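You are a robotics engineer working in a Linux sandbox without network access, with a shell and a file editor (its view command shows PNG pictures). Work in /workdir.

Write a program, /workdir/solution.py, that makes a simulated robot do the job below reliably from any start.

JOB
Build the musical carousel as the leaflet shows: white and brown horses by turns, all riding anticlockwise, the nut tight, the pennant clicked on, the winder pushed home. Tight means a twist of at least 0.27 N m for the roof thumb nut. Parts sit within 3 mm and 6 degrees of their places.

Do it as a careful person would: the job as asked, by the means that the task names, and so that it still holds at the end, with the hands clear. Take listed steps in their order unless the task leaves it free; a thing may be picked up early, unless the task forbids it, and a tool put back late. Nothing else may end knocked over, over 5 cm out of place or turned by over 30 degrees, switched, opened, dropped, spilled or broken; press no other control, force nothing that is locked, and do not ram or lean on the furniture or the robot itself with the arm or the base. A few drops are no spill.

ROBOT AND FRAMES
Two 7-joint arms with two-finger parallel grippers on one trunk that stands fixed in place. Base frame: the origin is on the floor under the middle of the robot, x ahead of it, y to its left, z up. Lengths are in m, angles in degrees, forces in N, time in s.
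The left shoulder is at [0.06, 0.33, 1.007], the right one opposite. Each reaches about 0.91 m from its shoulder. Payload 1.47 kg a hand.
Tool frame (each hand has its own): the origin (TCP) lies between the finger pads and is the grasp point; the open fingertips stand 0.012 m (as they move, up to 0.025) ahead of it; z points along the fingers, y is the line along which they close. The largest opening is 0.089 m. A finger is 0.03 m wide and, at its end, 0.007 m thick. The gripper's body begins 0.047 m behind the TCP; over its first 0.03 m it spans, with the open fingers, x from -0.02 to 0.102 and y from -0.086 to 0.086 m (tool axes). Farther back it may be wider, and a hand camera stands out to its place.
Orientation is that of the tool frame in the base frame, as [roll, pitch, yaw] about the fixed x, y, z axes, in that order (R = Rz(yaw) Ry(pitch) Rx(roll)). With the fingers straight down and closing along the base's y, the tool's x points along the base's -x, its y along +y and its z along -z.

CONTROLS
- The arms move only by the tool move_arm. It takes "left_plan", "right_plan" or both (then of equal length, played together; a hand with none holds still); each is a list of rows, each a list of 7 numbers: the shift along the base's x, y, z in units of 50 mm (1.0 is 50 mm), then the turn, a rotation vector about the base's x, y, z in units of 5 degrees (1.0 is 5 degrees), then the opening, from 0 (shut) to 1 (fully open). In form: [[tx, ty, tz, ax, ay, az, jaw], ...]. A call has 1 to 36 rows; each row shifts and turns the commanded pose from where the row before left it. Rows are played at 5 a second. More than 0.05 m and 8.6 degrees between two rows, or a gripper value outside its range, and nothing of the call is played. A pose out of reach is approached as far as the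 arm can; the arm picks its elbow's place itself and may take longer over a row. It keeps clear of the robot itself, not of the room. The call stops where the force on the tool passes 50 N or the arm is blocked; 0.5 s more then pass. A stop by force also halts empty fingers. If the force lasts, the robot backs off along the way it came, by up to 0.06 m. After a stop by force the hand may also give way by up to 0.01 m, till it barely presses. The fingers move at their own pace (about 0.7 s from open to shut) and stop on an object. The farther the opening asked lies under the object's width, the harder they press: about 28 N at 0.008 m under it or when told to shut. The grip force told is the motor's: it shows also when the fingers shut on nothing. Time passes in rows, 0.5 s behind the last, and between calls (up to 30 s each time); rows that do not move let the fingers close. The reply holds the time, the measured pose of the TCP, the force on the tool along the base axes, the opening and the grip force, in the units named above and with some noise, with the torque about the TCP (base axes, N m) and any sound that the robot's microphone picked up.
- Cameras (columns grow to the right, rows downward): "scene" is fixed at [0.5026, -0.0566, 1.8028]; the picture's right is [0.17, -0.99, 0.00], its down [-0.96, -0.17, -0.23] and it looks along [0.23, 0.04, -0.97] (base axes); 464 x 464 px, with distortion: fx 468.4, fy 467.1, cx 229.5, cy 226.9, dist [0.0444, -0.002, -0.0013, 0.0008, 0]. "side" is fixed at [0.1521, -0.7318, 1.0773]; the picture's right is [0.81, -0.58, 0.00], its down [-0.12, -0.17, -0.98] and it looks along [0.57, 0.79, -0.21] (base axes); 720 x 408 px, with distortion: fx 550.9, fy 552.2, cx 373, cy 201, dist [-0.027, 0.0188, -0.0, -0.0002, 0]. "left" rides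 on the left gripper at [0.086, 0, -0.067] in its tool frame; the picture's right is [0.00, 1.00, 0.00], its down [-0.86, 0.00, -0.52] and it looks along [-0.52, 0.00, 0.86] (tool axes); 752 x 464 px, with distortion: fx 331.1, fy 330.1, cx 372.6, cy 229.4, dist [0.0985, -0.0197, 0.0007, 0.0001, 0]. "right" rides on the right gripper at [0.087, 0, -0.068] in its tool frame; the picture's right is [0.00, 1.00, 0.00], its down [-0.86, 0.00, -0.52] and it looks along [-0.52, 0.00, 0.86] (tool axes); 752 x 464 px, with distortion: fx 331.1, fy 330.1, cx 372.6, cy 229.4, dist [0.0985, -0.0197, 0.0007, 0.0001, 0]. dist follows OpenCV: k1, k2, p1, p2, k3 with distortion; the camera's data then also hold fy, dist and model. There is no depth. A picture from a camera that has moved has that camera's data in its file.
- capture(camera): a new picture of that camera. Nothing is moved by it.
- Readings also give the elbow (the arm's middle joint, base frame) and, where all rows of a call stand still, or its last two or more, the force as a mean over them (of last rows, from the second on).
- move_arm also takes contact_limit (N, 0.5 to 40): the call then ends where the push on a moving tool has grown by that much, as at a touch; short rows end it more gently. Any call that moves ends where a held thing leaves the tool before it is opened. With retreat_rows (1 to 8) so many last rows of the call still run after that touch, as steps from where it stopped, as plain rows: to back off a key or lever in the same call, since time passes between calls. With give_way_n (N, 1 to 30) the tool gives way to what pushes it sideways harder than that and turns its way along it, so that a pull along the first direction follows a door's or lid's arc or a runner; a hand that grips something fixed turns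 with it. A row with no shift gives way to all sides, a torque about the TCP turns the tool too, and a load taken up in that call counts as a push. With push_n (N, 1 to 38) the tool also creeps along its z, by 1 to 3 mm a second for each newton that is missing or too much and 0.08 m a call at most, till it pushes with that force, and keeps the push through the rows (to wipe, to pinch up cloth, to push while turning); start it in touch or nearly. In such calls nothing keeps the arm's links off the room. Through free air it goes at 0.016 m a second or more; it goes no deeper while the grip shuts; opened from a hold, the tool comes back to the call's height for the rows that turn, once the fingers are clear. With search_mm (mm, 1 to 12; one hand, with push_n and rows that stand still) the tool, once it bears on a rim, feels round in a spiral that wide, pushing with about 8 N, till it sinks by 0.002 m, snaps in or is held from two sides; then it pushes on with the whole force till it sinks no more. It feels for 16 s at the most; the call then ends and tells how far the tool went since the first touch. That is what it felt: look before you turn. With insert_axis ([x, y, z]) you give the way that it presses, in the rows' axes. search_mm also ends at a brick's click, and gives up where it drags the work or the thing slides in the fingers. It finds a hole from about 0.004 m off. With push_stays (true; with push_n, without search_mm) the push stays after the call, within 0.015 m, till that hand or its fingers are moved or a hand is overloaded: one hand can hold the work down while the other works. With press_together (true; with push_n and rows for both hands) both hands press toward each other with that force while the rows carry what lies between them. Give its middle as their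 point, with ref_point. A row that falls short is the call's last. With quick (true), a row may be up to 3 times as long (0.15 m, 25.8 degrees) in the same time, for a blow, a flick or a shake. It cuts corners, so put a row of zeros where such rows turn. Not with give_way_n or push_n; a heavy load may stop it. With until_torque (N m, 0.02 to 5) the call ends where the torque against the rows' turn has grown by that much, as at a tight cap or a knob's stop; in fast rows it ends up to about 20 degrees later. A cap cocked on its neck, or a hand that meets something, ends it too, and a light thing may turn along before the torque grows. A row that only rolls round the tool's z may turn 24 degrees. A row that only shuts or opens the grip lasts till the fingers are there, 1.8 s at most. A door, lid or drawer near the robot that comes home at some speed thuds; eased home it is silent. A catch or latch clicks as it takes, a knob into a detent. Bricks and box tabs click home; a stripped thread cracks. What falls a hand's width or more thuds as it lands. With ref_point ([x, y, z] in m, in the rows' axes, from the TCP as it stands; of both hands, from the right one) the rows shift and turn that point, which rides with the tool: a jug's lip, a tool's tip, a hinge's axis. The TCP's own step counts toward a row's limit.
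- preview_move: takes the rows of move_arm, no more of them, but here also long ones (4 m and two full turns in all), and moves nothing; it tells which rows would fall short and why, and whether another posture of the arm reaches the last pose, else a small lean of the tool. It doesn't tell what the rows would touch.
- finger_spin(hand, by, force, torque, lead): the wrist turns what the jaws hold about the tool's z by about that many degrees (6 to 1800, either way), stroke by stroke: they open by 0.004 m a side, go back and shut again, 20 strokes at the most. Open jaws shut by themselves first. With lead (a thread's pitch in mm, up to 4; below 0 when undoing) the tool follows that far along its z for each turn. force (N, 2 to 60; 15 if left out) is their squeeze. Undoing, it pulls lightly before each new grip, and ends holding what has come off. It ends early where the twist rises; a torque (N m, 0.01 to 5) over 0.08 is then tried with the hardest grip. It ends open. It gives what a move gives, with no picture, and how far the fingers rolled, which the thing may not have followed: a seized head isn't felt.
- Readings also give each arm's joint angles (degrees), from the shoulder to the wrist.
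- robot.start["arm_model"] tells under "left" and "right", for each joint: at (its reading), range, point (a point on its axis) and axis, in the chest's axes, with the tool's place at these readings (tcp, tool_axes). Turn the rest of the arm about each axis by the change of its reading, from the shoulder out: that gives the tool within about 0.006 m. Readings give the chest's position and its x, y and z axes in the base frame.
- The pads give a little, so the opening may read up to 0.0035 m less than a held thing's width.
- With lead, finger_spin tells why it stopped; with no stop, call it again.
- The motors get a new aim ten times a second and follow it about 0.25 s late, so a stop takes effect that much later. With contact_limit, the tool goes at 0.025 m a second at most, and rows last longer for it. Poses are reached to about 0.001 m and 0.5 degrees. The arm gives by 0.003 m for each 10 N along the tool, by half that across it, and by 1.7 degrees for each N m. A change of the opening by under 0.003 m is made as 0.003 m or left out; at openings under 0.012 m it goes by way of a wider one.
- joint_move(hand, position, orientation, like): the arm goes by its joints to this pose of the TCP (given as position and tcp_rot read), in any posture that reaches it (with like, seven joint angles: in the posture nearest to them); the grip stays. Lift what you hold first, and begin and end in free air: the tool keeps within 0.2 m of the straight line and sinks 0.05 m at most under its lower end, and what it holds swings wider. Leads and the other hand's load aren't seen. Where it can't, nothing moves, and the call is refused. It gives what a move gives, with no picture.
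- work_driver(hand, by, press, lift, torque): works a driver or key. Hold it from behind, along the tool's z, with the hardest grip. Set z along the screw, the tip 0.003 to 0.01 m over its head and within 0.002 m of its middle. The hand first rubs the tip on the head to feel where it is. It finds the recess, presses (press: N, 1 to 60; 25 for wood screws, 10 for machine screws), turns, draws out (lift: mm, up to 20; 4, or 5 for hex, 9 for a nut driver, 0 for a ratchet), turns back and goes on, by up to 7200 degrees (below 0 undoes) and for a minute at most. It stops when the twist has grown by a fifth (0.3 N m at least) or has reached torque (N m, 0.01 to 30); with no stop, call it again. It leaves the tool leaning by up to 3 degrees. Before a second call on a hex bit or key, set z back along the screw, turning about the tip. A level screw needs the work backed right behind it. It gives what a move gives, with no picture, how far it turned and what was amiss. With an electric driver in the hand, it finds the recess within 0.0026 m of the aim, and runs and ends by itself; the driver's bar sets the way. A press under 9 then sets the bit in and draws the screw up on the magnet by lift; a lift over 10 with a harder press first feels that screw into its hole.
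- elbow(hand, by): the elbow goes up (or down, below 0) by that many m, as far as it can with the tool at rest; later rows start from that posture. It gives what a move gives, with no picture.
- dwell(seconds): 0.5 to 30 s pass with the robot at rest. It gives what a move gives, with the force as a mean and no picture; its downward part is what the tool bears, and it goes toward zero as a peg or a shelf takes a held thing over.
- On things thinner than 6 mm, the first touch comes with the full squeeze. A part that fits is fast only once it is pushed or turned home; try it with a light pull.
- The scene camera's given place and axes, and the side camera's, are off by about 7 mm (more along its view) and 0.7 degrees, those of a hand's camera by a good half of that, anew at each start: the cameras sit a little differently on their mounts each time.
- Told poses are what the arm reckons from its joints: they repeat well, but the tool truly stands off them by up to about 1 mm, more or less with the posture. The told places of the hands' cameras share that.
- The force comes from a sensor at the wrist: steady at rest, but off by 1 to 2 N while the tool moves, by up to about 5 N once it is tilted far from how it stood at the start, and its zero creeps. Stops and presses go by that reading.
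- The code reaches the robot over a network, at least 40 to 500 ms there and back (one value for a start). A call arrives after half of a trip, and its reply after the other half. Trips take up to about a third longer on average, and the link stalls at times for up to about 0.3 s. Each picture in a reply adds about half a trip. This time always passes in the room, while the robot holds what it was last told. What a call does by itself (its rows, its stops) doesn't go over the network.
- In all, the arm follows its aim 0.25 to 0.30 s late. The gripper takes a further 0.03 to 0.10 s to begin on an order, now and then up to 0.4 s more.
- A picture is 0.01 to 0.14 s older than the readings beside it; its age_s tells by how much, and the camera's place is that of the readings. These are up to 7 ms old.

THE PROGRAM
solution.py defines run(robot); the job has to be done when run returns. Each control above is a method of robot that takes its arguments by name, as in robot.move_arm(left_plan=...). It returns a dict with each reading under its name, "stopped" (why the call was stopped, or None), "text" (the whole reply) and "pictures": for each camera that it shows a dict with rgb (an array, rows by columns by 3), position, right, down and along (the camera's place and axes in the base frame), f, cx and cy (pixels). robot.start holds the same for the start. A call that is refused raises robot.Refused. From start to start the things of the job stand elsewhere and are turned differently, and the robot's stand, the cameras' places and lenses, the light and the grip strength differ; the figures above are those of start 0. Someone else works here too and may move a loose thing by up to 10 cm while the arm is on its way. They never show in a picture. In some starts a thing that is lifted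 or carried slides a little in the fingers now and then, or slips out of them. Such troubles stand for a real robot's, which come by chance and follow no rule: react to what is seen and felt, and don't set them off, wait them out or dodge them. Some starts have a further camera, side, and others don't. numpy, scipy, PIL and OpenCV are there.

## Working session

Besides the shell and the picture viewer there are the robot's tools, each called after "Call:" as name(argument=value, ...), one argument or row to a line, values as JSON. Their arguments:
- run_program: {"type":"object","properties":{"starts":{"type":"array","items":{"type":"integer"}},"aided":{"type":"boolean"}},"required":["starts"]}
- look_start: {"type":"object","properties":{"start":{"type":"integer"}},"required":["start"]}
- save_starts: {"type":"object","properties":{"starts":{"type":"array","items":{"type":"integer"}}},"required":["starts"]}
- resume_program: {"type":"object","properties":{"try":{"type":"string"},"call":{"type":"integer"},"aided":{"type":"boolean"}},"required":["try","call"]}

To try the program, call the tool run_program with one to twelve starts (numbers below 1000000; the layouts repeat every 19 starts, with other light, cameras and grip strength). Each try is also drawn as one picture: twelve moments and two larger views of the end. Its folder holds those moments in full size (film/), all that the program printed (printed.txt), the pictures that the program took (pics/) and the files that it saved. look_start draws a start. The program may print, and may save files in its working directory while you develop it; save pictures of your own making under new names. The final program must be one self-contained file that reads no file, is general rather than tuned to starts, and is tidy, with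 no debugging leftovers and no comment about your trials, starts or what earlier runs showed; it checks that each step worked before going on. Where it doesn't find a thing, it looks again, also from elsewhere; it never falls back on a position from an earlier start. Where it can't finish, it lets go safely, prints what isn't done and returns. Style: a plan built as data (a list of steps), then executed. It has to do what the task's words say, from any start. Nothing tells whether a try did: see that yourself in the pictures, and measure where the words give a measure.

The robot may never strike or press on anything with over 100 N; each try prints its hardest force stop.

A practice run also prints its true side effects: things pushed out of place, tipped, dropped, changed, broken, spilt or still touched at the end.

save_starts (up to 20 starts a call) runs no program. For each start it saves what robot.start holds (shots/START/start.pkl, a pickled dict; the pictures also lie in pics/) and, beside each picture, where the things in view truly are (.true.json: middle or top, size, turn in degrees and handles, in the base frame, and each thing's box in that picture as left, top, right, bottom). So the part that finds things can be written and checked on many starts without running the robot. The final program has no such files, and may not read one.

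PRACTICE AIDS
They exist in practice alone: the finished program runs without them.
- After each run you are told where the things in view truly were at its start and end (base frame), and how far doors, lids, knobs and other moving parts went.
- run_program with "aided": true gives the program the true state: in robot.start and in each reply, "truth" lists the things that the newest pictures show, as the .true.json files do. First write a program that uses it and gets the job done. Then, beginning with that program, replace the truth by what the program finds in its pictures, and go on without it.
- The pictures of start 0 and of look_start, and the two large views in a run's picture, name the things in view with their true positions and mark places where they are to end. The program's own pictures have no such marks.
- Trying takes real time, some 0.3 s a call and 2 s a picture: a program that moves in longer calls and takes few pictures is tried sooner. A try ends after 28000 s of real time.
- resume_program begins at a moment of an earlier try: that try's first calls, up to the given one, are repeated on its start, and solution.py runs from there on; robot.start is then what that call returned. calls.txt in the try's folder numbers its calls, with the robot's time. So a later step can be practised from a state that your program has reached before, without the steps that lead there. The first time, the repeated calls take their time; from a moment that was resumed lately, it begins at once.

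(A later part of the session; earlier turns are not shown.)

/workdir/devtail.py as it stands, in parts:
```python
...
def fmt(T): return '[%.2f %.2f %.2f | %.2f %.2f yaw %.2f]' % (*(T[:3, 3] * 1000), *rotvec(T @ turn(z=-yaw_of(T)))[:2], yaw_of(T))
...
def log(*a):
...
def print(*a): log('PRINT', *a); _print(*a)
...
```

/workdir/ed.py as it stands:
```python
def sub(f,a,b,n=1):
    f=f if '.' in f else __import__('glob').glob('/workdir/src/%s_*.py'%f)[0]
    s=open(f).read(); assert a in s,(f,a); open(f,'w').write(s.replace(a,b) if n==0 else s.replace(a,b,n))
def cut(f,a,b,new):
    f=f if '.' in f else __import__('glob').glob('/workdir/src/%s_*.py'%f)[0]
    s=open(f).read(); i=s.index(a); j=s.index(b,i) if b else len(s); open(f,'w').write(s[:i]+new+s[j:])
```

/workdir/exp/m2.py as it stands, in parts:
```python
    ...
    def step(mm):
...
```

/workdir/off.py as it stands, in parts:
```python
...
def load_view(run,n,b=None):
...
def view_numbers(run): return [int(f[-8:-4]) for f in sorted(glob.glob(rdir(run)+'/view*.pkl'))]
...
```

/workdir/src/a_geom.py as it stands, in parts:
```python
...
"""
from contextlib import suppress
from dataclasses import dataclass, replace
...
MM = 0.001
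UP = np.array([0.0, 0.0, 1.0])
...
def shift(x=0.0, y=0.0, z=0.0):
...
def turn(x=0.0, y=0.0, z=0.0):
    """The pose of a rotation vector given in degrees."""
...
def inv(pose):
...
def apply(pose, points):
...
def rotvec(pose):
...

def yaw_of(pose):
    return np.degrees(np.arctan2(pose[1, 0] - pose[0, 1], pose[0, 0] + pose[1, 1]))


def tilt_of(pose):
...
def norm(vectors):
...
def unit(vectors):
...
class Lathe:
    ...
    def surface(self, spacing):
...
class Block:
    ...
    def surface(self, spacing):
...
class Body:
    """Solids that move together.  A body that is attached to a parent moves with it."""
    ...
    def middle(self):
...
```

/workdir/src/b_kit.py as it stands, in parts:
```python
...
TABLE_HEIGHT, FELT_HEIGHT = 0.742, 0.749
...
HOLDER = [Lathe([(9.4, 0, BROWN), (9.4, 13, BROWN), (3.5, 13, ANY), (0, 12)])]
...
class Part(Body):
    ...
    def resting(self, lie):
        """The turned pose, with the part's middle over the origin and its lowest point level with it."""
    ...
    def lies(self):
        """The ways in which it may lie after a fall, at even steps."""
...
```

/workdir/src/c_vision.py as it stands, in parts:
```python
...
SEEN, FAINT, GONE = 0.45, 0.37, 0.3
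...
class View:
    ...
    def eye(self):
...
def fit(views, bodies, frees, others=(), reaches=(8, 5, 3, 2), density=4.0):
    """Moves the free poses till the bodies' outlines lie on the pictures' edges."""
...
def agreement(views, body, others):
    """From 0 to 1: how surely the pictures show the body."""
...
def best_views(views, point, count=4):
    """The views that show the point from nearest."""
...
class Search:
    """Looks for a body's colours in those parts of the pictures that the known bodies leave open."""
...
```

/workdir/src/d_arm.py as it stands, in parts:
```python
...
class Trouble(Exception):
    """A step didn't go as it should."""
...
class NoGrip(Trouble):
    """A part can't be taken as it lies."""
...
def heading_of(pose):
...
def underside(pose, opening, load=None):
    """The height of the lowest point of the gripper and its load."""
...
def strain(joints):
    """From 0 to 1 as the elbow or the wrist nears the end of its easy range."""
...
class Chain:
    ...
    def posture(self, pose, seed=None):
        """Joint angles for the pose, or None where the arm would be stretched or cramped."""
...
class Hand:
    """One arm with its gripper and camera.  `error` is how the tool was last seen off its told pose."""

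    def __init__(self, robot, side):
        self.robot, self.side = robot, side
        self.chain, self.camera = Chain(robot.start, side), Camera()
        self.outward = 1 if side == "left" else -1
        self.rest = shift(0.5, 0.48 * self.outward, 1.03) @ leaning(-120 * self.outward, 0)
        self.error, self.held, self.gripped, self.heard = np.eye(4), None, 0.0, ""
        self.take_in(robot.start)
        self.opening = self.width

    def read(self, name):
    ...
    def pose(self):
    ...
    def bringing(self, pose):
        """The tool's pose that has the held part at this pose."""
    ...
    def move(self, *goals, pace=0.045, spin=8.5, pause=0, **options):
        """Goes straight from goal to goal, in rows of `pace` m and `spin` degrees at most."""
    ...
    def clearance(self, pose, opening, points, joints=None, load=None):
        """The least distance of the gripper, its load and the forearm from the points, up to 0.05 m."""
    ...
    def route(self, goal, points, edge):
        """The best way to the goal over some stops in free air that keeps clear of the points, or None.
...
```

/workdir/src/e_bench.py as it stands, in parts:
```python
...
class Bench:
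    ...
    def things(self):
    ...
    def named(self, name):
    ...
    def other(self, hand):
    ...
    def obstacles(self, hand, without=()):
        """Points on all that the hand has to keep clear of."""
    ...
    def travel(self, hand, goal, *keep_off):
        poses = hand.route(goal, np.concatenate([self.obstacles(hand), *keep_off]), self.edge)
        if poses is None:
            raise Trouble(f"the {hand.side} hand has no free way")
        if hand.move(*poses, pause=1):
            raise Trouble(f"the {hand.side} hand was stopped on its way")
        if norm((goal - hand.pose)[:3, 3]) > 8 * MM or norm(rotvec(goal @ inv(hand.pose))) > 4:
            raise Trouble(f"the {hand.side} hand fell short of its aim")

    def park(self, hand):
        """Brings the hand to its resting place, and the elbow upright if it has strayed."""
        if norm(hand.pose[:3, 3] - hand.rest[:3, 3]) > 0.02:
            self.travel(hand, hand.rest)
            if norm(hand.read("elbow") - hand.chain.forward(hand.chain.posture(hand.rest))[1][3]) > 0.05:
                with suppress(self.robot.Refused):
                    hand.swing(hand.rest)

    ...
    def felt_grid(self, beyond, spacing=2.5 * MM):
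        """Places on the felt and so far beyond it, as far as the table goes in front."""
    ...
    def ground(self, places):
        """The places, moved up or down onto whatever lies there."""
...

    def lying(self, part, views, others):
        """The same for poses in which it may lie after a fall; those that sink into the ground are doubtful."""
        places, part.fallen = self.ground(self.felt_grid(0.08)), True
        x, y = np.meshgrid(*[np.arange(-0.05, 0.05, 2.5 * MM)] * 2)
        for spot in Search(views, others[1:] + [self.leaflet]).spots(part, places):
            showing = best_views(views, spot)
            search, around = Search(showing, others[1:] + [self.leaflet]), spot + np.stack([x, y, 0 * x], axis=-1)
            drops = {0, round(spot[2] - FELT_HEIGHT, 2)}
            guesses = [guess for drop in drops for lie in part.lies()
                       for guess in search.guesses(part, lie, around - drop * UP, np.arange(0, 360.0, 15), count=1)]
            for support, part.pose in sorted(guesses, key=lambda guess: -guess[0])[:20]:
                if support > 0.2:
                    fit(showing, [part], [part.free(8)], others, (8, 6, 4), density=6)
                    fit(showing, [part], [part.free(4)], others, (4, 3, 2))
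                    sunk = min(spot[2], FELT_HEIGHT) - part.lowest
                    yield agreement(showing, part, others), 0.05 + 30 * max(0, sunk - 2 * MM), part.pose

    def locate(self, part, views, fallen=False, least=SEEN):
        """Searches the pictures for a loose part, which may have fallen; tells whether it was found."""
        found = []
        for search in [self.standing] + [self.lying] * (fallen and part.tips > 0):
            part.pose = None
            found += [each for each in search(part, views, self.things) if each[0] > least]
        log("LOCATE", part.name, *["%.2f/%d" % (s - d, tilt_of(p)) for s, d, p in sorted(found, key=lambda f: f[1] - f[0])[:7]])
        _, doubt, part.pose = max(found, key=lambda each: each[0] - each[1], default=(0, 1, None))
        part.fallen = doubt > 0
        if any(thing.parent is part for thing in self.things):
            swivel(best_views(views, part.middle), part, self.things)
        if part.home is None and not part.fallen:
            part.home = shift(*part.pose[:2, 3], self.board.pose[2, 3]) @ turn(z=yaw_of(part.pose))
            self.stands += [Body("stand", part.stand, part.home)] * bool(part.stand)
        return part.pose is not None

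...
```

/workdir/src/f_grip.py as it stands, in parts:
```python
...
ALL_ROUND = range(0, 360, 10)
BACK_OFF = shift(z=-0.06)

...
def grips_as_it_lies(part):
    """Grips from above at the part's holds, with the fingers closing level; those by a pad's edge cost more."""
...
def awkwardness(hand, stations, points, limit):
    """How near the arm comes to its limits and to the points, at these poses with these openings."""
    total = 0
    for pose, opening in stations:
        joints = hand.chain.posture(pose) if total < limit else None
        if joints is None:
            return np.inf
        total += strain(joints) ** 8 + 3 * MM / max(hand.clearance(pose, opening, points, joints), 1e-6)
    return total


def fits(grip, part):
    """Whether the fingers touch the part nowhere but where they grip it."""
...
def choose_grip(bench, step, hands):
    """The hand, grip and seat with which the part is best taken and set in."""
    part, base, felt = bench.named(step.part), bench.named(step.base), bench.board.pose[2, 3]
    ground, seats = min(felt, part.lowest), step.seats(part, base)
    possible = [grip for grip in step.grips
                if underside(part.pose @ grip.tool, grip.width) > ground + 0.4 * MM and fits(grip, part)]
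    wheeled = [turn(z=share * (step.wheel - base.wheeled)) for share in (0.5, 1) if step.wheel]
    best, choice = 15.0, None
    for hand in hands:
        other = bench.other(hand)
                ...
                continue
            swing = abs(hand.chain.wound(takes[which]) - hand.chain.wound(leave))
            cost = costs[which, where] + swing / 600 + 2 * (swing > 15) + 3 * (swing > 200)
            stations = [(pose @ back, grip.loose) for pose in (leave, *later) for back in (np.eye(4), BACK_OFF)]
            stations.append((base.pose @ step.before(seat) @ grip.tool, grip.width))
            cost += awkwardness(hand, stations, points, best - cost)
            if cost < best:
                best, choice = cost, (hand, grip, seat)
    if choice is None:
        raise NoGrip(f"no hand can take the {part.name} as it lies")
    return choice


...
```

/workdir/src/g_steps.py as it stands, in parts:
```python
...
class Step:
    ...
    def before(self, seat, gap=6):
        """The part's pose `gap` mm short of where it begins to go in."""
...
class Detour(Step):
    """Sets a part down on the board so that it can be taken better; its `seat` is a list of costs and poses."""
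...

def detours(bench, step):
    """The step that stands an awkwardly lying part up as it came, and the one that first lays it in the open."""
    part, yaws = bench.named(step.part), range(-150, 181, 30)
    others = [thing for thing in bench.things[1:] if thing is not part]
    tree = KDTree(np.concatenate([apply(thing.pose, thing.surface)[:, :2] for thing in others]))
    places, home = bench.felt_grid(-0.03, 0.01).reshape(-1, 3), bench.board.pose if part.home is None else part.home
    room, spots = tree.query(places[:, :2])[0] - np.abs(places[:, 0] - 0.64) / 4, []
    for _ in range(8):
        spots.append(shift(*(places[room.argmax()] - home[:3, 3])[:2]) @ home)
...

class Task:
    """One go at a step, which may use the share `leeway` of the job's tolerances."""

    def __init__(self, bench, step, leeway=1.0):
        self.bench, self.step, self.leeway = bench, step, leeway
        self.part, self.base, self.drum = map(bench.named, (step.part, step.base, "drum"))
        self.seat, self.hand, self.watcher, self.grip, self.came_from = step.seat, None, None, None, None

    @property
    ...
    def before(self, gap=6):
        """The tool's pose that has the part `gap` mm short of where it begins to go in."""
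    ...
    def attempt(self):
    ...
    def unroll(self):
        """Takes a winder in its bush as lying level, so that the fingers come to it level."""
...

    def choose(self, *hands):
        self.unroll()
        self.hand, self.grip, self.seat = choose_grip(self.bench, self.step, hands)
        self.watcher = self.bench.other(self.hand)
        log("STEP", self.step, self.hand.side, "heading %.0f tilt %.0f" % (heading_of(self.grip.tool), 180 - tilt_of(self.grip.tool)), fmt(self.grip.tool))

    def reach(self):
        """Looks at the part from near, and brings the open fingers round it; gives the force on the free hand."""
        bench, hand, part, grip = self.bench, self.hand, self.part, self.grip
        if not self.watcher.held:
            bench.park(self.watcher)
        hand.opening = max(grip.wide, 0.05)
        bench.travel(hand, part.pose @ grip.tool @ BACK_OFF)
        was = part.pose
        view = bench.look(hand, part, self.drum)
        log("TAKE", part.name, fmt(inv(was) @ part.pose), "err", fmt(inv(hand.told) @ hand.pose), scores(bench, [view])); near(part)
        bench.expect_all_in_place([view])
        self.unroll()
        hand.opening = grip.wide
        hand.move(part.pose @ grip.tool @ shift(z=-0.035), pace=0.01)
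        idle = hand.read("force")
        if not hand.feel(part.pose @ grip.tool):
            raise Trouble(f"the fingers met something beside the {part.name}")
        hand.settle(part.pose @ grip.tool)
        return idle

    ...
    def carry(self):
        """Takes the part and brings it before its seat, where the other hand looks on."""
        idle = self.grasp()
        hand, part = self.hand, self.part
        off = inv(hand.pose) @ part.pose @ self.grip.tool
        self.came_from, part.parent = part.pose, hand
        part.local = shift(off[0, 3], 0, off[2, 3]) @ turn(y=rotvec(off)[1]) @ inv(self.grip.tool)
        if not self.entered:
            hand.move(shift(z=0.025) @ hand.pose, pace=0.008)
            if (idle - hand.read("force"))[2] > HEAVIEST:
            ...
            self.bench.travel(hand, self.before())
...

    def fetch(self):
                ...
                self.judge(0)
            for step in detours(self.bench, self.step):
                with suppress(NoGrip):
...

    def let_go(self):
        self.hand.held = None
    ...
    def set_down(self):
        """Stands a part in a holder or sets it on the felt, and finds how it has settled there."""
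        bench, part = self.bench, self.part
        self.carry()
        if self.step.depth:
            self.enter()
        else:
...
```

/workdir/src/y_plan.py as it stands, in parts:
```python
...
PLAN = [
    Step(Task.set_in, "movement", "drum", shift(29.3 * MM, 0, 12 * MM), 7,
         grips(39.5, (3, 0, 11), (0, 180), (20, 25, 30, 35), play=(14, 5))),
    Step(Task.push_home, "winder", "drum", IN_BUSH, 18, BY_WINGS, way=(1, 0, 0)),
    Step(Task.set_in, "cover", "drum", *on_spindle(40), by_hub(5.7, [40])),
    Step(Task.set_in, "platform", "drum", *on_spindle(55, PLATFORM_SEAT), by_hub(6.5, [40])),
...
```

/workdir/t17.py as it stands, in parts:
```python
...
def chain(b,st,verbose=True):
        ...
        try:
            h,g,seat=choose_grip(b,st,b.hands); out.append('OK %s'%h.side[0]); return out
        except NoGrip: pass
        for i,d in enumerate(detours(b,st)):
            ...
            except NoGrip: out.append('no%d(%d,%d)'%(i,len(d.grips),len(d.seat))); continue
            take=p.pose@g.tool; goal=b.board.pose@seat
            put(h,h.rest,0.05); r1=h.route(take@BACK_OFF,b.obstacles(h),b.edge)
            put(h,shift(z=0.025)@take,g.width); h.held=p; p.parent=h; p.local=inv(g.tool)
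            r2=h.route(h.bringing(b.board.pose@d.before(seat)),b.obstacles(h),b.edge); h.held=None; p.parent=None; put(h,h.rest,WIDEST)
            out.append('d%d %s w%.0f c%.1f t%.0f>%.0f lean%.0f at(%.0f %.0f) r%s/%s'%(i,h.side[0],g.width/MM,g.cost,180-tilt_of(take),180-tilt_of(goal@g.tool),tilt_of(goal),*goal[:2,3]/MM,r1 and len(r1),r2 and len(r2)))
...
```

```bash
cd /workdir; cat > e4.py <<'EOF'
from ed import *
cut('g','def detours(bench, step):','class Task:','''class Detours:
    """Ways to get a part that lies awkwardly to where its step can take it."""

    YAWS = range(-150, 181, 30)

    def __init__(self, bench, step):
        self.bench, self.step, self.part = bench, step, bench.named(step.part)
        self.others = [thing for thing in bench.things[1:] if thing is not self.part]
        self.tree = KDTree(np.concatenate([apply(thing.pose, thing.surface)[:, :2] for thing in self.others]))
        self.home = bench.board.pose if self.part.home is None else self.part.home
        places, self.spots = bench.felt_grid(-0.05, 0.01).reshape(-1, 3)[:, :2], []
        room = np.minimum(self.tree.query(places)[0], 0.11) - np.abs(places - (bench.edge + 0.14, 0)) @ (0.25, 0.02)
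        for _ in range(8):
            self.spots.append(shift(*(places[room.argmax()] - self.home[:2, 3])) @ self.home)
            room[norm(places - self.spots[-1][:2, 3]) < 0.06] = -1

    def __iter__(self):
        """Steps that set it upright; then those that lay it in the open, best where it can be set upright from."""
        yield from self.upright()
        laying = self.in_the_open()
        if self.possible([laying]):
            for seat in laying.seat:
                if self.possible([replace(laying, seat=[seat])]) and self.possible(self.upright(), seat[1]):
                    yield replace(laying, seat=[seat])
            yield laying

    def possible(self, steps, pose=None):
        """Whether a hand could do one of the steps, with the part lying as it does or at this pose."""
        lying = self.part.pose
        self.part.pose = lying if pose is None else pose
        found = any(choose_grip(self.bench, step, self.bench.hands) for step in steps)
        self.part.pose = lying
        return found

    def tipped(self, angle):
        """The part resting on the felt, tipped by the angle toward where it is tipped now."""
        return self.part.resting(turn(*angle * unit(np.cross(self.part.pose[2, :3], UP))))

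    def to(self, seats, depth=0):
        return Detour(Task.set_down, self.part.name, "board", seats, depth, grips_as_it_lies(self.part))

    def to_felt(self, seats):
        return self.to([(cost, seat) for cost, seat in seats
                        if self.tree.query(apply(seat, self.part.surface)[:, :2])[0].min() > 8 * MM])

    def upright(self):
        """Steps that bring it onto a free stand, or else right into its socket; without a stand, onto the felt."""
        part, tilt = self.part, tilt_of(self.part.pose)
        feet = np.array([thing.pose[:3, 3] for thing in self.others if isinstance(thing, Part) and not thing.fallen])
        free = [stand.pose @ shift(z=part.raised) for stand in self.bench.stands
                if stand.solids is part.stand and norm(feet - stand.pose[:3, 3]).min() > 0.01]
        if part.stand is HOLDER:
            yield self.to([(abs(yaw) / 45, pose @ turn(z=yaw)) for pose in free for yaw in self.YAWS], depth=13)
            yield replace(self.step, action=Task.set_in, grips=grips_as_it_lies(part), wheel=0)
        elif part.stand:
            yield self.to([(0, pose) for pose in free])
        else:
            leans = [lean for lean in (0, 8, 16, 24) if lean <= tilt / 2] + [90] * int(tilt > 140)
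            spots = [spot for spot in (self.home, *self.spots) if self.possible([self.step], spot)]
            yield self.to_felt((min(lean, 50) / 10 + abs(yaw) / 45 * (part.period == 360)
                                + 3 * norm((spot - self.home)[:3, 3]), spot @ turn(z=yaw) @ self.tipped(lean))
                               for spot, yaw, lean in product(spots, self.YAWS, leans))

    def in_the_open(self):
        lie = self.tipped(90 * (tilt_of(self.part.pose) > 30))
        return self.to_felt((2 + rank / 4, spot @ turn(z=yaw) @ lie) for rank, spot in enumerate(self.spots[:5])
                            if norm(spot[:3, 3] - self.part.middle) > 0.04 for yaw in self.YAWS)


''')
cut('f','    if choice is None:\n        raise NoGrip','    return choice','')
sub('f','"""The hand, grip and seat with which the part is best taken and set in."""','"""The hand, grip and seat with which the part is best taken and set in, or None."""')
cut('g','    def choose(self, *hands):','    def reach(self):','''    def choose(self, *hands):
        self.unroll()
        choice = choose_grip(self.bench, self.step, hands)
        if not choice:
            raise NoGrip(f"no hand can take the {self.part.name} as it lies")
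        self.hand, self.grip, self.seat = choice
        self.watcher = self.bench.other(self.hand)
        log("STEP", self.step, self.hand.side, "heading %.0f tilt %.0f" % (heading_of(self.grip.tool), 180 - tilt_of(self.grip.tool)), fmt(self.grip.tool))

''')
sub('g','for step in detours(self.bench, self.step):','for step in Detours(self.bench, self.step):')
cut('t17.py','        try:\n            h,g,seat=choose_grip(b,st','            take=p.pose',"""        c=choose_grip(b,st,b.hands)
        if c: out.append('OK %s'%c[0].side[0]); return out
        for i,d in enumerate(Detours(b,st)):
            c=choose_grip(b,d,b.hands)
            if not c: out.append('no%d'%i); continue
            h,g,seat=c; B=b.named(d.base).pose
""")
sub('t17.py','goal=b.board.pose@seat','goal=B@seat'); sub('t17.py','b.board.pose@d.before','B@d.before')
EOF
python e4.py; (timeout 550 python t25.py horse 0 15 > v/o1.txt 2>&1 & timeout 550 python t25.py horse 15 30 > v/o2.txt 2>&1; wait); cat v/o1.txt v/o2.txt | cut -c1-220
```

```text
0|second w|(658 -144 dir-7 t90)|d0 r w12 c0.8 t0>90 lean0 at(568 -126) r16/24|OK l|6s
1|second b|(667 -124 dir-161 t90)|d0 l w12 c1.8 t10>80 lean0 at(565 -216) r31/52|OK r|14s
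2|second w|(650 -74 dir110 t90)|no0|no1|d2 l w5 c2.9 t10>10 lean90 at(696 322) r27/28|d0 l w12 c0.8 t0>90 lean0 at(562 -307) r28/45|OK r|28s
3|second w|(593 -92 dir148 t90)|d0 r w5 c3.5 t40>50 lean0 at(632 -173) r33/45|OK l|11s
4|first wh|(639 -97 dir80 t90)|no0|d1 l w5 c3.0 t20>70 lean0 at(702 50) r34/38|OK r|11s
5|first wh|(568 -253 dir8 t90)|no0|no1|d2 l w5 c2.9 t50>50 lean90 at(608 274) r27/32|d0 l w12 c0.8 t0>90 lean0 at(562 -307) r12/30|OK r|26s
6|second b|(629 -126 dir134 t90)|no0|d1 l w5 c3.0 t20>70 lean0 at(702 50) r26/42|OK l|11s
7|second w|(584 -72 dir-36 t90)|d0 r w12 c1.8 t10>80 lean0 at(568 -126) r29/18|OK r|9s
8|first wh|(568 -250 dir23 t90)|no0|no1|FAIL|19s
9|second b|(624 -100 dir135 t90)|d0 r w12 c2.0 t40>50 lean0 at(565 -216) r20/47|OK l|6s
10|second w|(600 -80 dir-148 t90)|d0 l w5 c3.5 t40>50 lean0 at(562 -307) r36/45|OK r|7s
11|first br|(637 -118 dir-40 t90)|no0|no1|d2 l w12 c1.4 t20>20 lean90 at(609 274) r26/23|no0|d1 l w12 c0.8 t0>90 lean0 at(700 -40) r12/None|OK l|31s
12|first wh|(640 -351 dir131 t90)|no0|no1|FAIL|31s
13|second w|(636 -100 dir-89 t90)|d0 r w12 c0.8 t0>90 lean0 at(562 -307) r15/18|OK r|6s
14|first br|(681 -201 dir-164 t90)|no0|no1|FAIL|15s
15|second w|(586 -150 dir34 t90)|d0 l w12 c1.4 t10>100 lean0 at(568 -126) r25/19|OK r|6s
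16|first wh|(630 -82 dir118 t90)|no0|no1|d2 l w5 c2.4 t10>10 lean90 at(696 322) r27/31|d0 l w12 c0.8 t0>90 lean0 at(562 -307) r28/45|OK r|27s
17|first wh|(593 -302 dir-66 t90)|d0 r w12 c1.8 t10>80 lean0 at(562 -307) r25/18|OK r|4s
18|second w|(629 -90 dir71 t90)|no0|d1 r w5 c3.0 t20>70 lean0 at(700 -40) r16/21|OK l|6s
19|first wh|(593 -371 dir-76 t90)|d0 r w12 c1.5 t60>30 lean0 at(562 -307) r30/16|OK r|4s
20|second w|(623 -113 dir85 t90)|d0 r w12 c0.8 t0>90 lean0 at(562 -307) r23/17|OK r|5s
21|second b|(687 -127 dir125 t90)|no0|no1|d2 l w5 c3.9 t30>30 lean90 at(608 274) r27/26|d0 l w12 c0.8 t0>90 lean0 at(565 -216) r12/26|OK r|41s
22|second w|(690 -143 dir31 t90)|d0 r w12 c0.8 t0>90 lean0 at(568 -126) r17/26|OK l|7s
23|first br|(616 -82 dir-108 t90)|no0|d1 r w5 c3.0 t20>70 lean0 at(700 -40) r19/39|OK l|9s
24|second b|(631 -81 dir-161 t90)|d0 l w12 c1.4 t10>100 lean0 at(565 -216) r31/66|OK r|10s
25|first wh|(637 -81 dir143 t90)|d0 r w12 c2.0 t40>50 lean0 at(565 -216) r21/55|OK r|7s
26|second w|(564 -168 dir-4 t90)|d0 l w12 c1.4 t10>100 lean0 at(562 -307) r24/18|OK r|5s
27|first br|(678 -162 dir-18 t90)|no0|no1|d2 l w12 c1.9 t30>30 lean90 at(627 255) r27/29|no0|d1 l w12 c0.8 t0>90 lean0 at(700 -40) r11/None|OK l|36s
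28|first wh|(642 -380 dir79 t90)|d0 r w12 c0.8 t0>90 lean0 at(562 -307) r19/18|OK r|5s
29|second w|(612 -120 dir137 t90)|d0 r w12 c1.9 t50>40 lean0 at(565 -216) r17/16|OK l|6s
```

```bash
cd /workdir; cat > e5.py <<'EOF'
from ed import *
sub('d','''        self.error, self.held, self.gripped, self.heard = np.eye(4), None, 0.0, ""''','''        self.error, self.held, self.gripped, self.heard, self.missed = np.eye(4), None, 0.0, "", []''')
sub('d','''"""One arm with its gripper and camera.  `error` is how the tool was last seen off its told pose."""''','''"""One arm with its gripper and camera.

    `error` is how the tool was last seen off its told pose; `missed` are the poses that it didn't get to.
    """''')
cut('e','        if poses is None:\n            raise Trouble(f"the {hand.side} hand has no free way")','    def park(','''        if poses is None or hand.move(*poses, pause=1) or not alike(hand.pose, goal, 8 * MM, 4):
            hand.missed.append(goal)
            raise Trouble(f"the {hand.side} hand {'fell short of its aim' if poses else 'has no free way'}")

''')
sub('f','''points, joints), 1e-6)
''','''points, joints), 1e-6)
        total += 2 * any(alike(pose, missed, 0.03, 25) for missed in hand.missed)
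''')
sub('a','def yaw_of(','''def alike(pose, other, distance, angle):
    return norm((pose - other)[:3, 3]) < distance and norm(rotvec(pose @ inv(other))) < angle


def yaw_of(''')
sub('c','alike','same',0)
EOF
grep -n "alike\|same" src/*.py | cut -c1-140; python e5.py; cat > t26.py <<'EOF'
import sys; a=sys.argv; sys.argv=['',a[1],a[2],str(int(a[2])+1)]
import t17; t17.chain=lambda *a:[]
exec(open('t25.py').read())
gs=grips_as_it_lies(p); ok=[g for g in gs if underside(p.pose@g.tool,g.width)>p.lowest+0.4*MM and fits(g,p)]; print(len(gs),len(ok))
for h in b.hands:
    pts=b.obstacles(h,without=[p,b.other(h)]); r=[]
    for g in ok:
        T=p.pose@g.tool; j=h.chain.posture(T); r.append((h.clearance(T,g.wide,pts,j)/MM,h.clearance(T@BACK_OFF,g.wide,pts)/MM,-1 if j is None else strain(j),g.cost,g.width/MM,180-tilt_of(T),g.tool[2,3]/MM))
    print(h.side,np.array(sorted(r)[::-1][:4]))
print([s[:2,3].round(2) for s in Detours(b,PLAN[i]).spots])
EOF
for s in 8 12 14; do python t26.py horse $s; done
```

```text
src/b_kit.py:79:    """A part that looks the same every `period` degrees (0: round), and may lean by `play` degrees in its seat.
src/c_vision.py:380:        alike = view.shows(pixels) & (norm(tints - 0.03 * values[counts.argmax()]) < 0.09)
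src/c_vision.py:381:        left &= ~alike
src/c_vision.py:382:        solid = cv2.morphologyEx(alike.astype(np.uint8), cv2.MORPH_OPEN, np.ones((3, 3)))
src/e_bench.py:199:        """The same for poses in which it may lie after a fall; those that sink into the ground are doubtful."""
8|first wh|(568 -250 dir23 t90)|0s
2730 224
left [[25.52 50.   -1.    4.5   4.9  60.   -5.58]
 [25.21 50.   -1.    3.86  4.9  60.   -4.28]
 [25.08 50.   -1.    4.5   4.9  50.   -1.61]
 [24.79 50.   -1.    3.55  4.9  60.   -2.55]]
right [[25.52 50.   -1.    4.5   4.9  60.   -5.58]
 [25.21 50.   -1.    3.86  4.9  60.   -4.28]
 [25.08 50.   -1.    4.5   4.9  50.   -1.61]
 [24.79 50.   -1.    3.55  4.9  60.   -2.55]]
[array([0.65, 0.3 ]), array([0.71, 0.29]), array([0.76, 0.24]), array([0.78, 0.18]), array([0.77, 0.3 ]), array([0.6 , 0.26]), array([ 0.63, -0.1 ]), array([ 0.8 , -0.12])]
12|first wh|(640 -351 dir131 t90)|0s
2730 224
left [[50.   50.   -1.    4.5   4.9  60.   -5.58]
 [50.   50.   -1.    4.5   4.9  50.   -1.61]
 [50.   50.   -1.    4.5   4.9  40.    2.66]
 [50.   50.   -1.    4.5   4.9  40.    2.66]]
right [[50.   50.    0.89  3.86  4.9  30.    7.84]
 [50.   50.    0.89  4.5   4.9  30.    7.09]
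 [50.   50.    0.89  4.    4.9  30.    4.49]
 [50.   50.    0.89  3.8   4.9  20.    4.97]]
[array([0.65, 0.3 ]), array([0.71, 0.29]), array([0.76, 0.24]), array([0.78, 0.18]), array([0.77, 0.3 ]), array([0.6 , 0.26]), array([ 0.63, -0.1 ]), array([ 0.8 , -0.12])]
14|first br|(681 -201 dir-164 t90)|0s
2730 224
left [[ 8.17 23.69 -1.    2.5  11.8  50.   75.16]
 [ 7.86 23.06 -1.    1.86 11.8  50.   76.31]
 [ 7.85 28.61 -1.    2.5  11.8  40.   79.46]
 [ 7.85 28.61 -1.    2.5  11.8  40.   79.46]]
right [[ 8.17 23.69 -1.    2.5  11.8  50.   75.16]
 [ 7.86 23.06 -1.    1.86 11.8  50.   76.31]
 [ 7.85 28.61 -1.    2.5  11.8  40.   79.46]
 [ 7.85 28.61 -1.    2.5  11.8  40.   79.46]]
[array([0.65, 0.3 ]), array([0.71, 0.29]), array([0.76, 0.24]), array([0.78, 0.18]), array([0.77, 0.3 ]), array([0.6 , 0.26]), array([ 0.63, -0.1 ]), array([ 0.8 , -0.12])]
```

```bash
cd /workdir; python - <<'EOF'
from ed import *
sub('g','''        room = np.minimum(self.tree.query(places)[0], 0.11) - np.abs(places - (bench.edge + 0.14, 0)) @ (0.25, 0.02)
''','''        handy = bench.edge + 0.14, self.part.middle[1]
        room = np.minimum(self.tree.query(places)[0], 0.1) - np.abs(places - handy) @ (0.25, 0.06)
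''')
sub('g','''enumerate(self.spots[:5])
                            if norm(spot[:3, 3] - self.part.middle) > 0.04 for yaw in self.YAWS)''','''enumerate(self.spots)
                            for yaw in self.YAWS if norm(spot[:3, 3] - self.part.middle) > 0.04)''')
sub('g','< 0.06] = -1','< 0.08] = -1')
EOF
(timeout 560 python t25.py horse 30 55 > v/o1.txt 2>&1 & (timeout 100 python t25.py horse 12 13;  timeout 100 python t25.py horse 8 9; timeout 400 python t25.py horse 55 75) > v/o2.txt 2>&1; wait); cat v/o1.txt v/o2.txt | grep -E "FAIL|None|Error|^12|^8" | cut -c1-220; cat v/o1.txt v/o2.txt | wc -l
```

```text
35|first br|(651 -148 dir-90 t90)|no0|no1|d2 l w5 c3.2 t10>10 lean90 at(608 264) r29/34|no0|d1 l w12 c0.8 t0>90 lean0 at(700 -40) r12/None|OK l|35s
44|first wh|(597 -226 dir9 t90)|no0|no1|FAIL|4s
46|first wh|(614 -229 dir135 t90)|no0|no1|FAIL|5s
49|first br|(609 -133 dir-128 t90)|no0|no1|d2 l w5 c2.0 t0>0 lean90 at(696 312) r26/None|d0 l w12 c2.0 t40>50 lean0 at(632 -173) r33/41|OK r|27s
54|second b|(595 -198 dir128 t90)|no0|d1 l w5 c3.0 t20>70 lean0 at(702 50) r28/None|OK l|10s
12|first wh|(640 -351 dir131 t90)|no0|no1|d2 r w5 c2.0 t0>0 lean90 at(744 -130) r11/19|d0 r w12 c1.8 t10>80 lean0 at(562 -307) r17/34|OK r|95s
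8|first wh|(568 -250 dir23 t90)|no0|no1|d2 r w5 c2.5 t0>0 lean90 at(744 -130) r14/37|d0 r w12 c1.8 t10>80 lean0 at(562 -307) r17/34|OK r|83s
57|first br|(647 -136 dir171 t90)|no0|d1 l w12 c1.8 t0>90 lean0 at(700 -40) r33/None|OK l|12s
60|first br|(603 17 dir-53 t90)|no0|no1|d2 l w5 c2.0 t0>0 lean90 at(608 264) r18/19|no0|d1 l w12 c0.8 t0>90 lean0 at(700 -40) r12/None|OK l|29s
41
```

```bash
cd /workdir; head -22 src/a_geom.py; python - <<'EOF'
from ed import *
cut('g','    def __iter__(self):','    def tipped(','''    def best(self):
        """A step that sets it upright, or else lays it in the open, best where it can be set upright from."""
        for step in filter(self.possible, self.upright()):
            return step
        laying, lying = self.in_the_open(), self.part.pose
        if not choose_grip(self.bench, laying, self.bench.hands):
            raise NoGrip(f"no hand can take the {self.part.name} as it lies")
        for step in filter(self.possible, (replace(laying, seat=[seat]) for seat in laying.seat)):
            self.part.pose = step.seat[0][1]
            promising = any(map(self.possible, self.upright()))
            self.part.pose = lying
            if promising:
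                return step
        return laying

    def possible(self, step):
        """Whether a hand has a grip for the step, and a free way to carry the part."""
        bench, part, choice = self.bench, self.part, choose_grip(self.bench, step, self.bench.hands)
        if not choice:
            return False
        hand, grip, seat = map(copy, choice)
        hand.told, hand.opening = LIFT @ part.pose @ grip.tool, grip.width
        hand.held = Body(part.name, part.solids, inv(grip.tool))
        goal = hand.bringing(bench.named(step.base).pose @ step.before(seat))
        return hand.route(goal, bench.obstacles(choice[0], [part, *bench.hands]), bench.edge) is not None

    def handy(self, spot):
        """Whether its own step could take the part from this spot."""
        lying, self.part.pose = self.part.pose, spot
        choice, self.part.pose = choose_grip(self.bench, self.step, self.bench.hands), lying
        return bool(choice)

''')
sub('g','spots = [spot for spot in (self.home, *self.spots) if self.possible([self.step], spot)]','spots = filter(self.handy, (self.home, *self.spots))')
sub('g','''        handy = bench.edge + 0.14, self.part.middle[1]
''','''        nearby = bench.edge + 0.14, self.part.middle[1]
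''')
sub('g','places - handy','places - nearby')
sub('g','hand.move(shift(z=0.025) @ hand.pose, pace=0.008)','hand.move(LIFT @ hand.pose, pace=0.008)')
sub('f','BACK_OFF = shift(z=-0.06)','BACK_OFF, LIFT = shift(z=-0.06), shift(z=0.025)')
cut('g','            for step in Detours(self.bench, self.step):','    def let_go(','''            Task(self.bench, Detours(self.bench, self.step).best()).attempt()
        raise Trouble(f"the {self.part.name} can't be set upright")

''')
sub('g','''        bench, part = self.bench, self.part
        self.carry()
''','''        bench, part = self.bench, self.part
        self.choose(*bench.hands)
        self.carry()
''')
sub('t17.py','for i,d in enumerate(Detours(b,st)):','try: ds=[Detours(b,st).best()]\n        except NoGrip: ds=[]\n        for d in ds:\n            i=0 if d.depth==13 else 1 if d.depth else 2')
EOF
sed -i 's/^from contextlib import suppress/from contextlib import suppress\nfrom copy import copy/' src/a_geom.py
( (for s in 35 49 54 11; do timeout 250 python t25.py horse $s $((s+1)); done) > v/o1.txt 2>&1 & (for s in 57 60 27; do timeout 250 python t25.py horse $s $((s+1)); done) > v/o2.txt 2>&1; wait); cat v/o1.txt v/o2.txt | cut -c1-220
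```

```text
"""Builds the musical carousel.

The kit's parts are described as simple solids.  Their poses are found by fitting
the outlines of these solids to the pictures, first on the board, then in the hand
and at last in their places.  PLAN lists the steps; run() carries them out.
"""
from contextlib import suppress
from dataclasses import dataclass, replace
from functools import cached_property, lru_cache
from itertools import product
from typing import Callable

import cv2
import numpy as np
from scipy.ndimage import gaussian_filter, gaussian_filter1d, maximum_filter1d
from scipy.sparse.csgraph import dijkstra
from scipy.spatial import ConvexHull, KDTree
from scipy.spatial.transform import Rotation

MM = 0.001
UP = np.array([0.0, 0.0, 1.0])

35|first br|(651 -148 dir-90 t90)|d2 l w5 c3.2 t10>10 lean90 at(652 238) r29/43|d0 l w12 c1.5 t60>30 lean0 at(632 -173) r28/57|OK l|71s
49|first br|(609 -133 dir-128 t90)|d2 l w5 c2.0 t0>0 lean90 at(653 339) r33/27|d0 l w12 c2.0 t40>50 lean0 at(632 -173) r26/20|OK r|45s
54|second b|(595 -198 dir128 t90)|d2 l w5 c3.4 t20>20 lean90 at(694 262) r28/25|d0 l w12 c0.8 t0>90 lean0 at(565 -216) r13/40|OK r|74s
11|first br|(637 -118 dir-40 t90)|d2 l w12 c1.4 t20>20 lean90 at(652 238) r26/26|d0 l w12 c1.5 t60>30 lean0 at(632 -173) r28/57|OK l|66s
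57|first br|(647 -136 dir171 t90)|d2 l w12 c0.8 t0>0 lean90 at(652 238) r26/29|d0 l w12 c1.5 t60>30 lean0 at(632 -173) r28/57|OK l|78s
60|first br|(603 17 dir-53 t90)|d2 l w5 c2.0 t0>0 lean90 at(652 238) r18/27|d0 l w12 c1.5 t60>30 lean0 at(632 -173) r28/57|OK l|61s
27|first br|(678 -162 dir-18 t90)|d2 l w12 c1.9 t30>30 lean90 at(652 238) r27/28|d0 l w12 c1.5 t60>30 lean0 at(632 -173) r28/57|OK l|53s
```

```bash
cd /workdir; ( (timeout 280 python t25.py column 0 5; timeout 280 python t25.py pennant 0 6)  > v/o1.txt 2>&1 & (timeout 180 python t25.py nut 0 5; timeout 180 python t25.py winder 0 5; timeout 200 python t25.py movement 0 5) > v/o2.txt 2>&1; wait); cat v/o1.txt v/o2.txt | cut -c1-200
```

```text
0|column|(633 -302 dir128 t90)|d2 r w26 c0.8 t50>40 lean0 at(628 -278) r13/17|OK r|25s
1|column|(571 -231 dir-152 t90)|d2 r w26 c1.3 t0>74 lean16 at(628 -290) r13/32|OK r|22s
2|column|(567 -10 dir-22 t90)|d2 r w26 c2.5 t10>64 lean16 at(616 -245) r19/24|OK r|30s
3|column|(650 -117 dir82 t90)|d2 r w26 c1.0 t0>66 lean24 at(628 -296) r16/14|OK r|27s
4|column|(661 -123 dir-166 t90)|d2 l w26 c0.8 t30>60 lean0 at(628 -278) r37/36|OK r|62s
0|pennant|(575 -56 dir128 t90)|d2 r w13 c1.9 t60>6 lean24 at(732 -229) r19/18|d2 r w13 c0.7 t0>0 lean0 at(729 -223) r15/2|d2 r w13 c0.7 t0>0 lean0 at(729 -223) r15/2|d2 r w13 c0.7 t0>0 lean0 at(729 -2
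1|pennant|(571 -7 dir14 t90)|d2 l w13 c0.8 t0>0 lean90 at(668 296) r33/39|d2 l w13 c1.9 t60>6 lean24 at(563 -34) r13/48|OK r|29s
2|pennant|(603 25 dir160 t90)|d2 r w13 c1.9 t60>6 lean24 at(673 -285) r21/18|OK r|6s
3|pennant|(582 -47 dir-59 t90)|d2 r w13 c1.4 t20>20 lean90 at(676 -267) r30/19|d2 r w13 c1.9 t60>6 lean24 at(563 -31) r26/33|OK r|24s
4|pennant|(619 50 dir14 t90)|d2 l w13 c1.8 t20>20 lean90 at(668 296) r36/33|d2 l w13 c1.9 t60>6 lean24 at(563 -34) r13/48|OK r|28s
5|pennant|(624 29 dir57 t90)|FAIL|3s
0|nut|(579 74 dir128 t90)|d2 r w24 c1.2 t60>14 lean16 at(668 -285) r23/29|OK r|20s
1|nut|(575 123 dir-166 t90)|d2 l w24 c1.2 t60>14 lean16 at(655 290) r16/26|OK l|13s
2|nut|(605 77 dir160 t135)|d2 r w24 c0.8 t45>0 lean90 at(655 -288) r38/36|d2 r w24 c1.0 t10>64 lean16 at(571 100) r14/27|OK l|81s
3|nut|(586 81 dir121 t135)|d2 l w24 c0.8 t45>0 lean90 at(641 283) r15/22|d2 l w24 c1.0 t10>64 lean16 at(571 96) r12/14|OK l|34s
0|winder|(660 146 dir0 t0)|d2 l w28 c2.0 t0>0 lean0 at(656 170) r16/8|OK r|2s
1|winder|(598 207 dir0 t0)|d2 l w28 c1.8 t0>0 lean0 at(656 170) r17/5|OK r|2s
2|winder|(576 141 dir0 t0)|d2 l w28 c1.7 t0>0 lean0 at(656 170) r14/25|OK r|2s
3|winder|(666 152 dir0 t0)|d2 l w28 c1.8 t0>0 lean0 at(656 170) r15/9|OK r|2s
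4|winder|(680 192 dir0 t0)|d2 l w6 c3.5 t0>0 lean0 at(656 170) r19/4|OK r|2s
0|movement|(586 149 dir0 t0)|d2 l w39 c0.7 t0>0 lean0 at(582 172) r15/3|OK r|5s
1|movement|(582 197 dir-166 t90)|d2 r w31 c1.7 t60>6 lean24 at(599 43) r25/15|OK r|22s
2|movement|(608 107 dir-20 t90)|d2 r w31 c1.8 t0>66 lean24 at(579 175) r26/14|OK r|16s
3|movement|(592 155 dir-59 t90)|d2 l w31 c1.8 t20>46 lean24 at(580 175) r19/10|OK r|17s
4|movement|(627 194 dir14 t90)|d2 l w31 c1.8 t20>46 lean24 at(596 179) r14/15|OK r|13s
```

```bash
cd /workdir; python - <<'EOF'
from ed import *
sub('g','''        for _ in range(8):
            self.spots.append''','''        room[norm(places - self.part.middle[:2]) < 0.04] = -1
        for _ in range(8):
            self.spots.append''')
sub('g','''enumerate(self.spots)
                            for yaw in self.YAWS if norm(spot[:3, 3] - self.part.middle) > 0.04)''','''enumerate(self.spots)
                            for yaw in self.YAWS)''')
cut('e','    def lying(self, part, views, others):','        log("LOCATE"','''    def lying(self, part, views, others, spot, hiding):
        """The same for poses in which it may lie at a spot; those that sink into the ground are doubtful."""
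        x, y = np.meshgrid(*[np.arange(-0.05, 0.05, 2.5 * MM)] * 2)
        showing, part.fallen = best_views(views, spot), True
        search, around = Search(showing, hiding), spot + np.stack([x, y, 0 * x], axis=-1)
        guesses = [guess for drop in {0, round(spot[2] - FELT_HEIGHT, 2)} for lie in part.lies()
                   for guess in search.guesses(part, lie, around - drop * UP, np.arange(0, 360.0, 15), count=1)]
        for support, part.pose in sorted(guesses, key=lambda guess: -guess[0])[:20]:
            if support > 0.2:
                fit(showing, [part], [part.free(8)], others, (8, 6, 4), density=6)
                fit(showing, [part], [part.free(4)], others, (4, 3, 2))
                sunk = min(spot[2], FELT_HEIGHT) - part.lowest
                yield agreement(showing, part, others), 0.05 + 30 * max(0, sunk - 2 * MM), part.pose

    def on_table(self, part, views, others):
        hiding = others[1:] + [self.leaflet]
        for spot in list(Search(views, hiding).spots(part, self.ground(self.felt_grid(0.08)))):
            yield from self.lying(part, views, others, spot, hiding)

    def on_carousel(self, part, views, others):
        drum, hiding = self.parts["drum"], [thing for thing in others if np.ptp(thing.surface[:, 0]) < 0.1]
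        if drum.pose is not None:
            spot = self.ground(apply(drum.pose, (0.02, 0.02, 0)))
            yield from self.lying(part, views, others, spot, hiding)

    def locate(self, part, views, fallen=False, least=SEEN):
        """Searches the pictures for a loose part, which may have fallen; tells whether it was found."""
        found = []
        for search in [self.standing] + [self.on_table, self.on_carousel] * (fallen and part.tips > 0):
            part.pose = None
            if search != self.on_carousel or not found:
                found += [each for each in search(part, views, self.things) if each[0] > least]
''')
EOF
cat > t27.py <<'EOF'
from off import *
run,name,first=sys.argv[1],sys.argv[2],int(sys.argv[3])
ns=[n for n in view_numbers(run) if n>first][:int(sys.argv[4]) if len(sys.argv)>4 else 10]
b=load_view(run,ns[-1]).bench; vs=[load_view(run,n,b) for n in ns]; p=b.parts[name]; p.parent=p.pose=None
t=time.time(); print(b.locate(p,vs,True,FAINT),p.pose is not None and fmt(p.pose),p.pose is not None and p.middle,time.time()-t)
EOF
grep -n "^log\|def log" off.py; (python t27.py 38.68 movement 186 > v/o1.txt 2>&1 & python t27.py 38.74 "second white horse" 366 > v/o2.txt 2>&1; wait); cat v/o1.txt v/o2.txt; python t25.py pennant 0 1
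```

```text
64:log=print
LOCATE movement 0.68/20 0.67/17 0.64/15 0.50/162 0.46/96 0.44/165 0.41/17
True [710.10 -30.68 768.66 | 14.43 -14.27 yaw -89.61] [ 0.71 -0.03  0.78] 84.94120025634766
LOCATE second white horse
False False False 88.52729845046997
0|pennant|(575 -56 dir128 t90)|d2 r w13 c1.9 t60>6 lean24 at(732 -229) r19/18|d2 r w13 c0.7 t0>0 lean0 at(740 -183) r15/3|d2 r w13 c0.7 t0>0 lean0 at(729 -223) r16/3|d2 r w13 c0.7 t0>0 lean0 at(740 -183) r15/3|FAIL|33s
```

```bash
cd /workdir; python - <<'EOF'
from ed import *
cut('g','            spots = filter(self.handy','    def in_the_open','''            spots = filter(self.handy, (self.home, *self.spots))
            seats = [(abs(yaw) / 45 * (part.period == 360) + 3 * norm((spot - self.home)[:3, 3]), spot @ turn(z=yaw))
                     for spot, yaw in product(spots, self.YAWS) if part.period < 360 or self.handy(spot @ turn(z=yaw))]
            yield self.to_felt((cost + min(lean, 50) / 10, seat @ self.tipped(lean))
                               for cost, seat in seats for lean in leans)

''')
EOF
( (timeout 500 python t25.py pennant 0 5;  timeout 200 python t25.py pennant 6 10) > v/o1.txt 2>&1 & (timeout 250 python t25.py movement 0 5; timeout 200 python t25.py roof 0 2;  timeout 200 python t25.py platform 0 2) > v/o2.txt 2>&1; wait); cat v/o1.txt v/o2.txt | cut -c1-200; cat build.py; grep -nE "log\(|near\(|truth\(|checkpoint\(|bench.left|\bwas\b,|was =|start = self.hand" src/*.py | cut -c1-130
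```

```text
0|pennant|(575 -56 dir128 t90)|d2 r w13 c1.9 t60>6 lean24 at(673 -281) r19/23|OK r|16s
1|pennant|(571 -7 dir14 t90)|d2 l w13 c0.8 t0>0 lean90 at(668 296) r33/39|d2 l w13 c1.9 t60>6 lean24 at(563 -34) r13/48|OK r|63s
2|pennant|(603 25 dir160 t90)|d2 r w13 c1.9 t60>6 lean24 at(673 -285) r21/18|OK r|17s
3|pennant|(582 -47 dir-59 t90)|d2 r w13 c1.4 t20>20 lean90 at(676 -267) r30/19|d2 r w13 c1.9 t60>6 lean24 at(563 -31) r26/33|OK r|69s
4|pennant|(619 50 dir14 t90)|d2 l w13 c1.8 t20>20 lean90 at(668 296) r36/33|d2 l w13 c1.9 t60>6 lean24 at(563 -34) r13/48|OK r|60s
6|pennant|(582 19 dir155 t90)|d2 r w13 c1.9 t60>6 lean24 at(673 -285) r20/17|OK r|17s
7|pennant|(609 -30 dir-88 t90)|d2 r w13 c1.9 t60>6 lean24 at(673 -281) r34/29|OK r|16s
8|pennant|(643 -67 dir-122 t90)|FAIL|14s
9|pennant|(562 -74 dir-11 t90)|d2 r w13 c0.7 t0>0 lean90 at(676 -297) r17/29|d2 r w13 c1.9 t60>6 lean24 at(644 -250) r13/20|OK r|89s
0|movement|(586 149 dir0 t0)|d2 l w39 c0.7 t0>0 lean0 at(582 172) r15/3|OK r|8s
1|movement|(582 197 dir-166 t90)|d2 r w31 c1.7 t60>6 lean24 at(599 43) r25/15|OK r|19s
2|movement|(608 107 dir-20 t90)|d2 r w31 c1.8 t0>66 lean24 at(579 175) r26/14|OK r|17s
3|movement|(592 155 dir-59 t90)|d2 l w31 c1.8 t20>46 lean24 at(580 175) r19/10|OK r|18s
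4|movement|(627 194 dir14 t90)|d2 l w31 c1.8 t20>46 lean24 at(578 172) r14/15|OK r|14s
0|roof|(758 -296 dir0 t0)|OK r|0s
1|roof|(694 -225 dir0 t0)|OK r|0s
0|platform|(624 265 dir0 t0)|OK l|0s
1|platform|(562 325 dir0 t0)|OK l|0s
"""build.py                      -> final solution.py
   build.py EXP [RUN CALL]       -> dev build with exp/EXP.py, optionally resuming from runs/RUN*/stateCALL.pkl"""
import sys,glob,base64,zlib
src=''.join(open(f).read()+'\n' for f in sorted(glob.glob('/workdir/src/*.py'))).rstrip()+'\n'
if len(sys.argv)>1:
    src+=open('/workdir/devtail.py').read()
    if len(sys.argv)>2:
        r=sys.argv[2].split('.'); f=glob.glob('/workdir/runs/%03d_%s/state%04d.pkl'%(int(r[0]),'start'+r[1] if len(r)>1 else '*',int(sys.argv[3])))[0]
        src+='RESUME = pickle.loads(zlib.decompress(base64.b64decode(%r)))\n'%base64.b64encode(zlib.compress(open(f,'rb').read()))
    else: src+='RESUME = None\n'
    src+=open('/workdir/exp/%s.py'%sys.argv[1]).read()
compile(src,'solution.py','exec'); open('/workdir/solution.py','w').write(src); print(src.count('\n'),'lines')
src/c_vision.py:28:        self.felt = np.log([100.0, 110.0, 100.0])
src/c_vision.py:75:        red, green, blue = np.moveaxis(np.log(rgb + 4) - self.camera.felt, -1, 0)
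src/c_vision.py:258:    log("REFIT", np.array([s for s, _ in tried]))
src/c_vision.py:401:            camera.felt = np.log(np.median(np.concatenate(shown), axis=0) + 4)
src/e_bench.py:136:        if len(found) > 1: log("FOLLOW", "%.2f > %.2f" % (believed, best[0]), fmt(inv(pose) @ drum.pose), fmt(w
src/e_bench.py:227:        log("LOCATE", part.name, *["%.2f/%d" % (s - d, tilt_of(p)) for s, d, p in sorted(found, key=lambda f: f
src/e_bench.py:298:                if self.locate(part, views, fallen=True, least=least): log("FOUND", part.name, fmt(part.pose));
src/g_steps.py:174:            checkpoint("trouble")
src/g_steps.py:193:        log("STEP", self.step, self.hand.side, "heading %.0f tilt %.0f" % (heading_of(self.grip.tool), 180 - ti
src/g_steps.py:202:        was = part.pose
src/g_steps.py:204:        log("TAKE", part.name, fmt(inv(was) @ part.pose), "err", fmt(inv(hand.told) @ hand.pose), scores(bench,
src/g_steps.py:240:        checkpoint("lined " + part.name)
src/g_steps.py:274:        log("LEFT", part.name, fmt(inv(self.step.seat) @ part.local), scores(bench, views)); near(part, self.ba
src/g_steps.py:321:        was, base_was = part.local, base.pose
src/g_steps.py:326:        log("SIGHT", fmt(inv(was) @ part.local), "base", fmt(inv(base_was) @ base.pose), [round(float(agreement
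src/g_steps.py:343:            log("PECK", fmt(inv(self.goal) @ self.part.pose))
src/g_steps.py:349:                log("COAX", fmt(inv(self.goal) @ self.part.pose), self.hand.read("force"))
src/g_steps.py:352:                log("SEARCH", fmt(inv(self.goal) @ self.part.pose))
src/g_steps.py:373:            log("AT", fmt(inv(self.goal) @ self.part.pose))
src/g_steps.py:408:        log("DOWN", part.name, fmt(part.pose), scores(bench, views)); near(part)
src/g_steps.py:420:                log("AT", fmt(inv(self.goal) @ self.part.pose), fmt(self.drum.pose))
src/g_steps.py:441:        log("ASKEW", fmt(platform.local), fmt(inv(self.goal) @ self.part.pose))
src/g_steps.py:463:        log("STROKE", axis * 1000, [round(heading_of(place @ p)) for p in stroke]); checkpoint("on thread")
src/g_steps.py:470:                log("SNUG", axis * 1000, fmt(self.drum.pose))
src/g_steps.py:494:        log("TWISTS", np.array(twists), hand.read("grip_force"))
src/g_steps.py:508:            self.bench.look(self.hand, self.drum); truth("nut", "l drum", "l roof")
src/g_steps.py:527:            log("PRESS", force, clicked)
src/g_steps.py:541:        start = self.hand.pose
src/g_steps.py:543:        log("LEVEL", (self.hand.pose - start)[:3, 3] * 1000, self.hand.read("force"))
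src/z_run.py:22:        bench.survey(); bench.left = len(to_do); checkpoint("surveyed")
src/z_run.py:26:                to_do = [other for other in to_do if other is not step]; bench.left -= 1; checkpoint("done")
```

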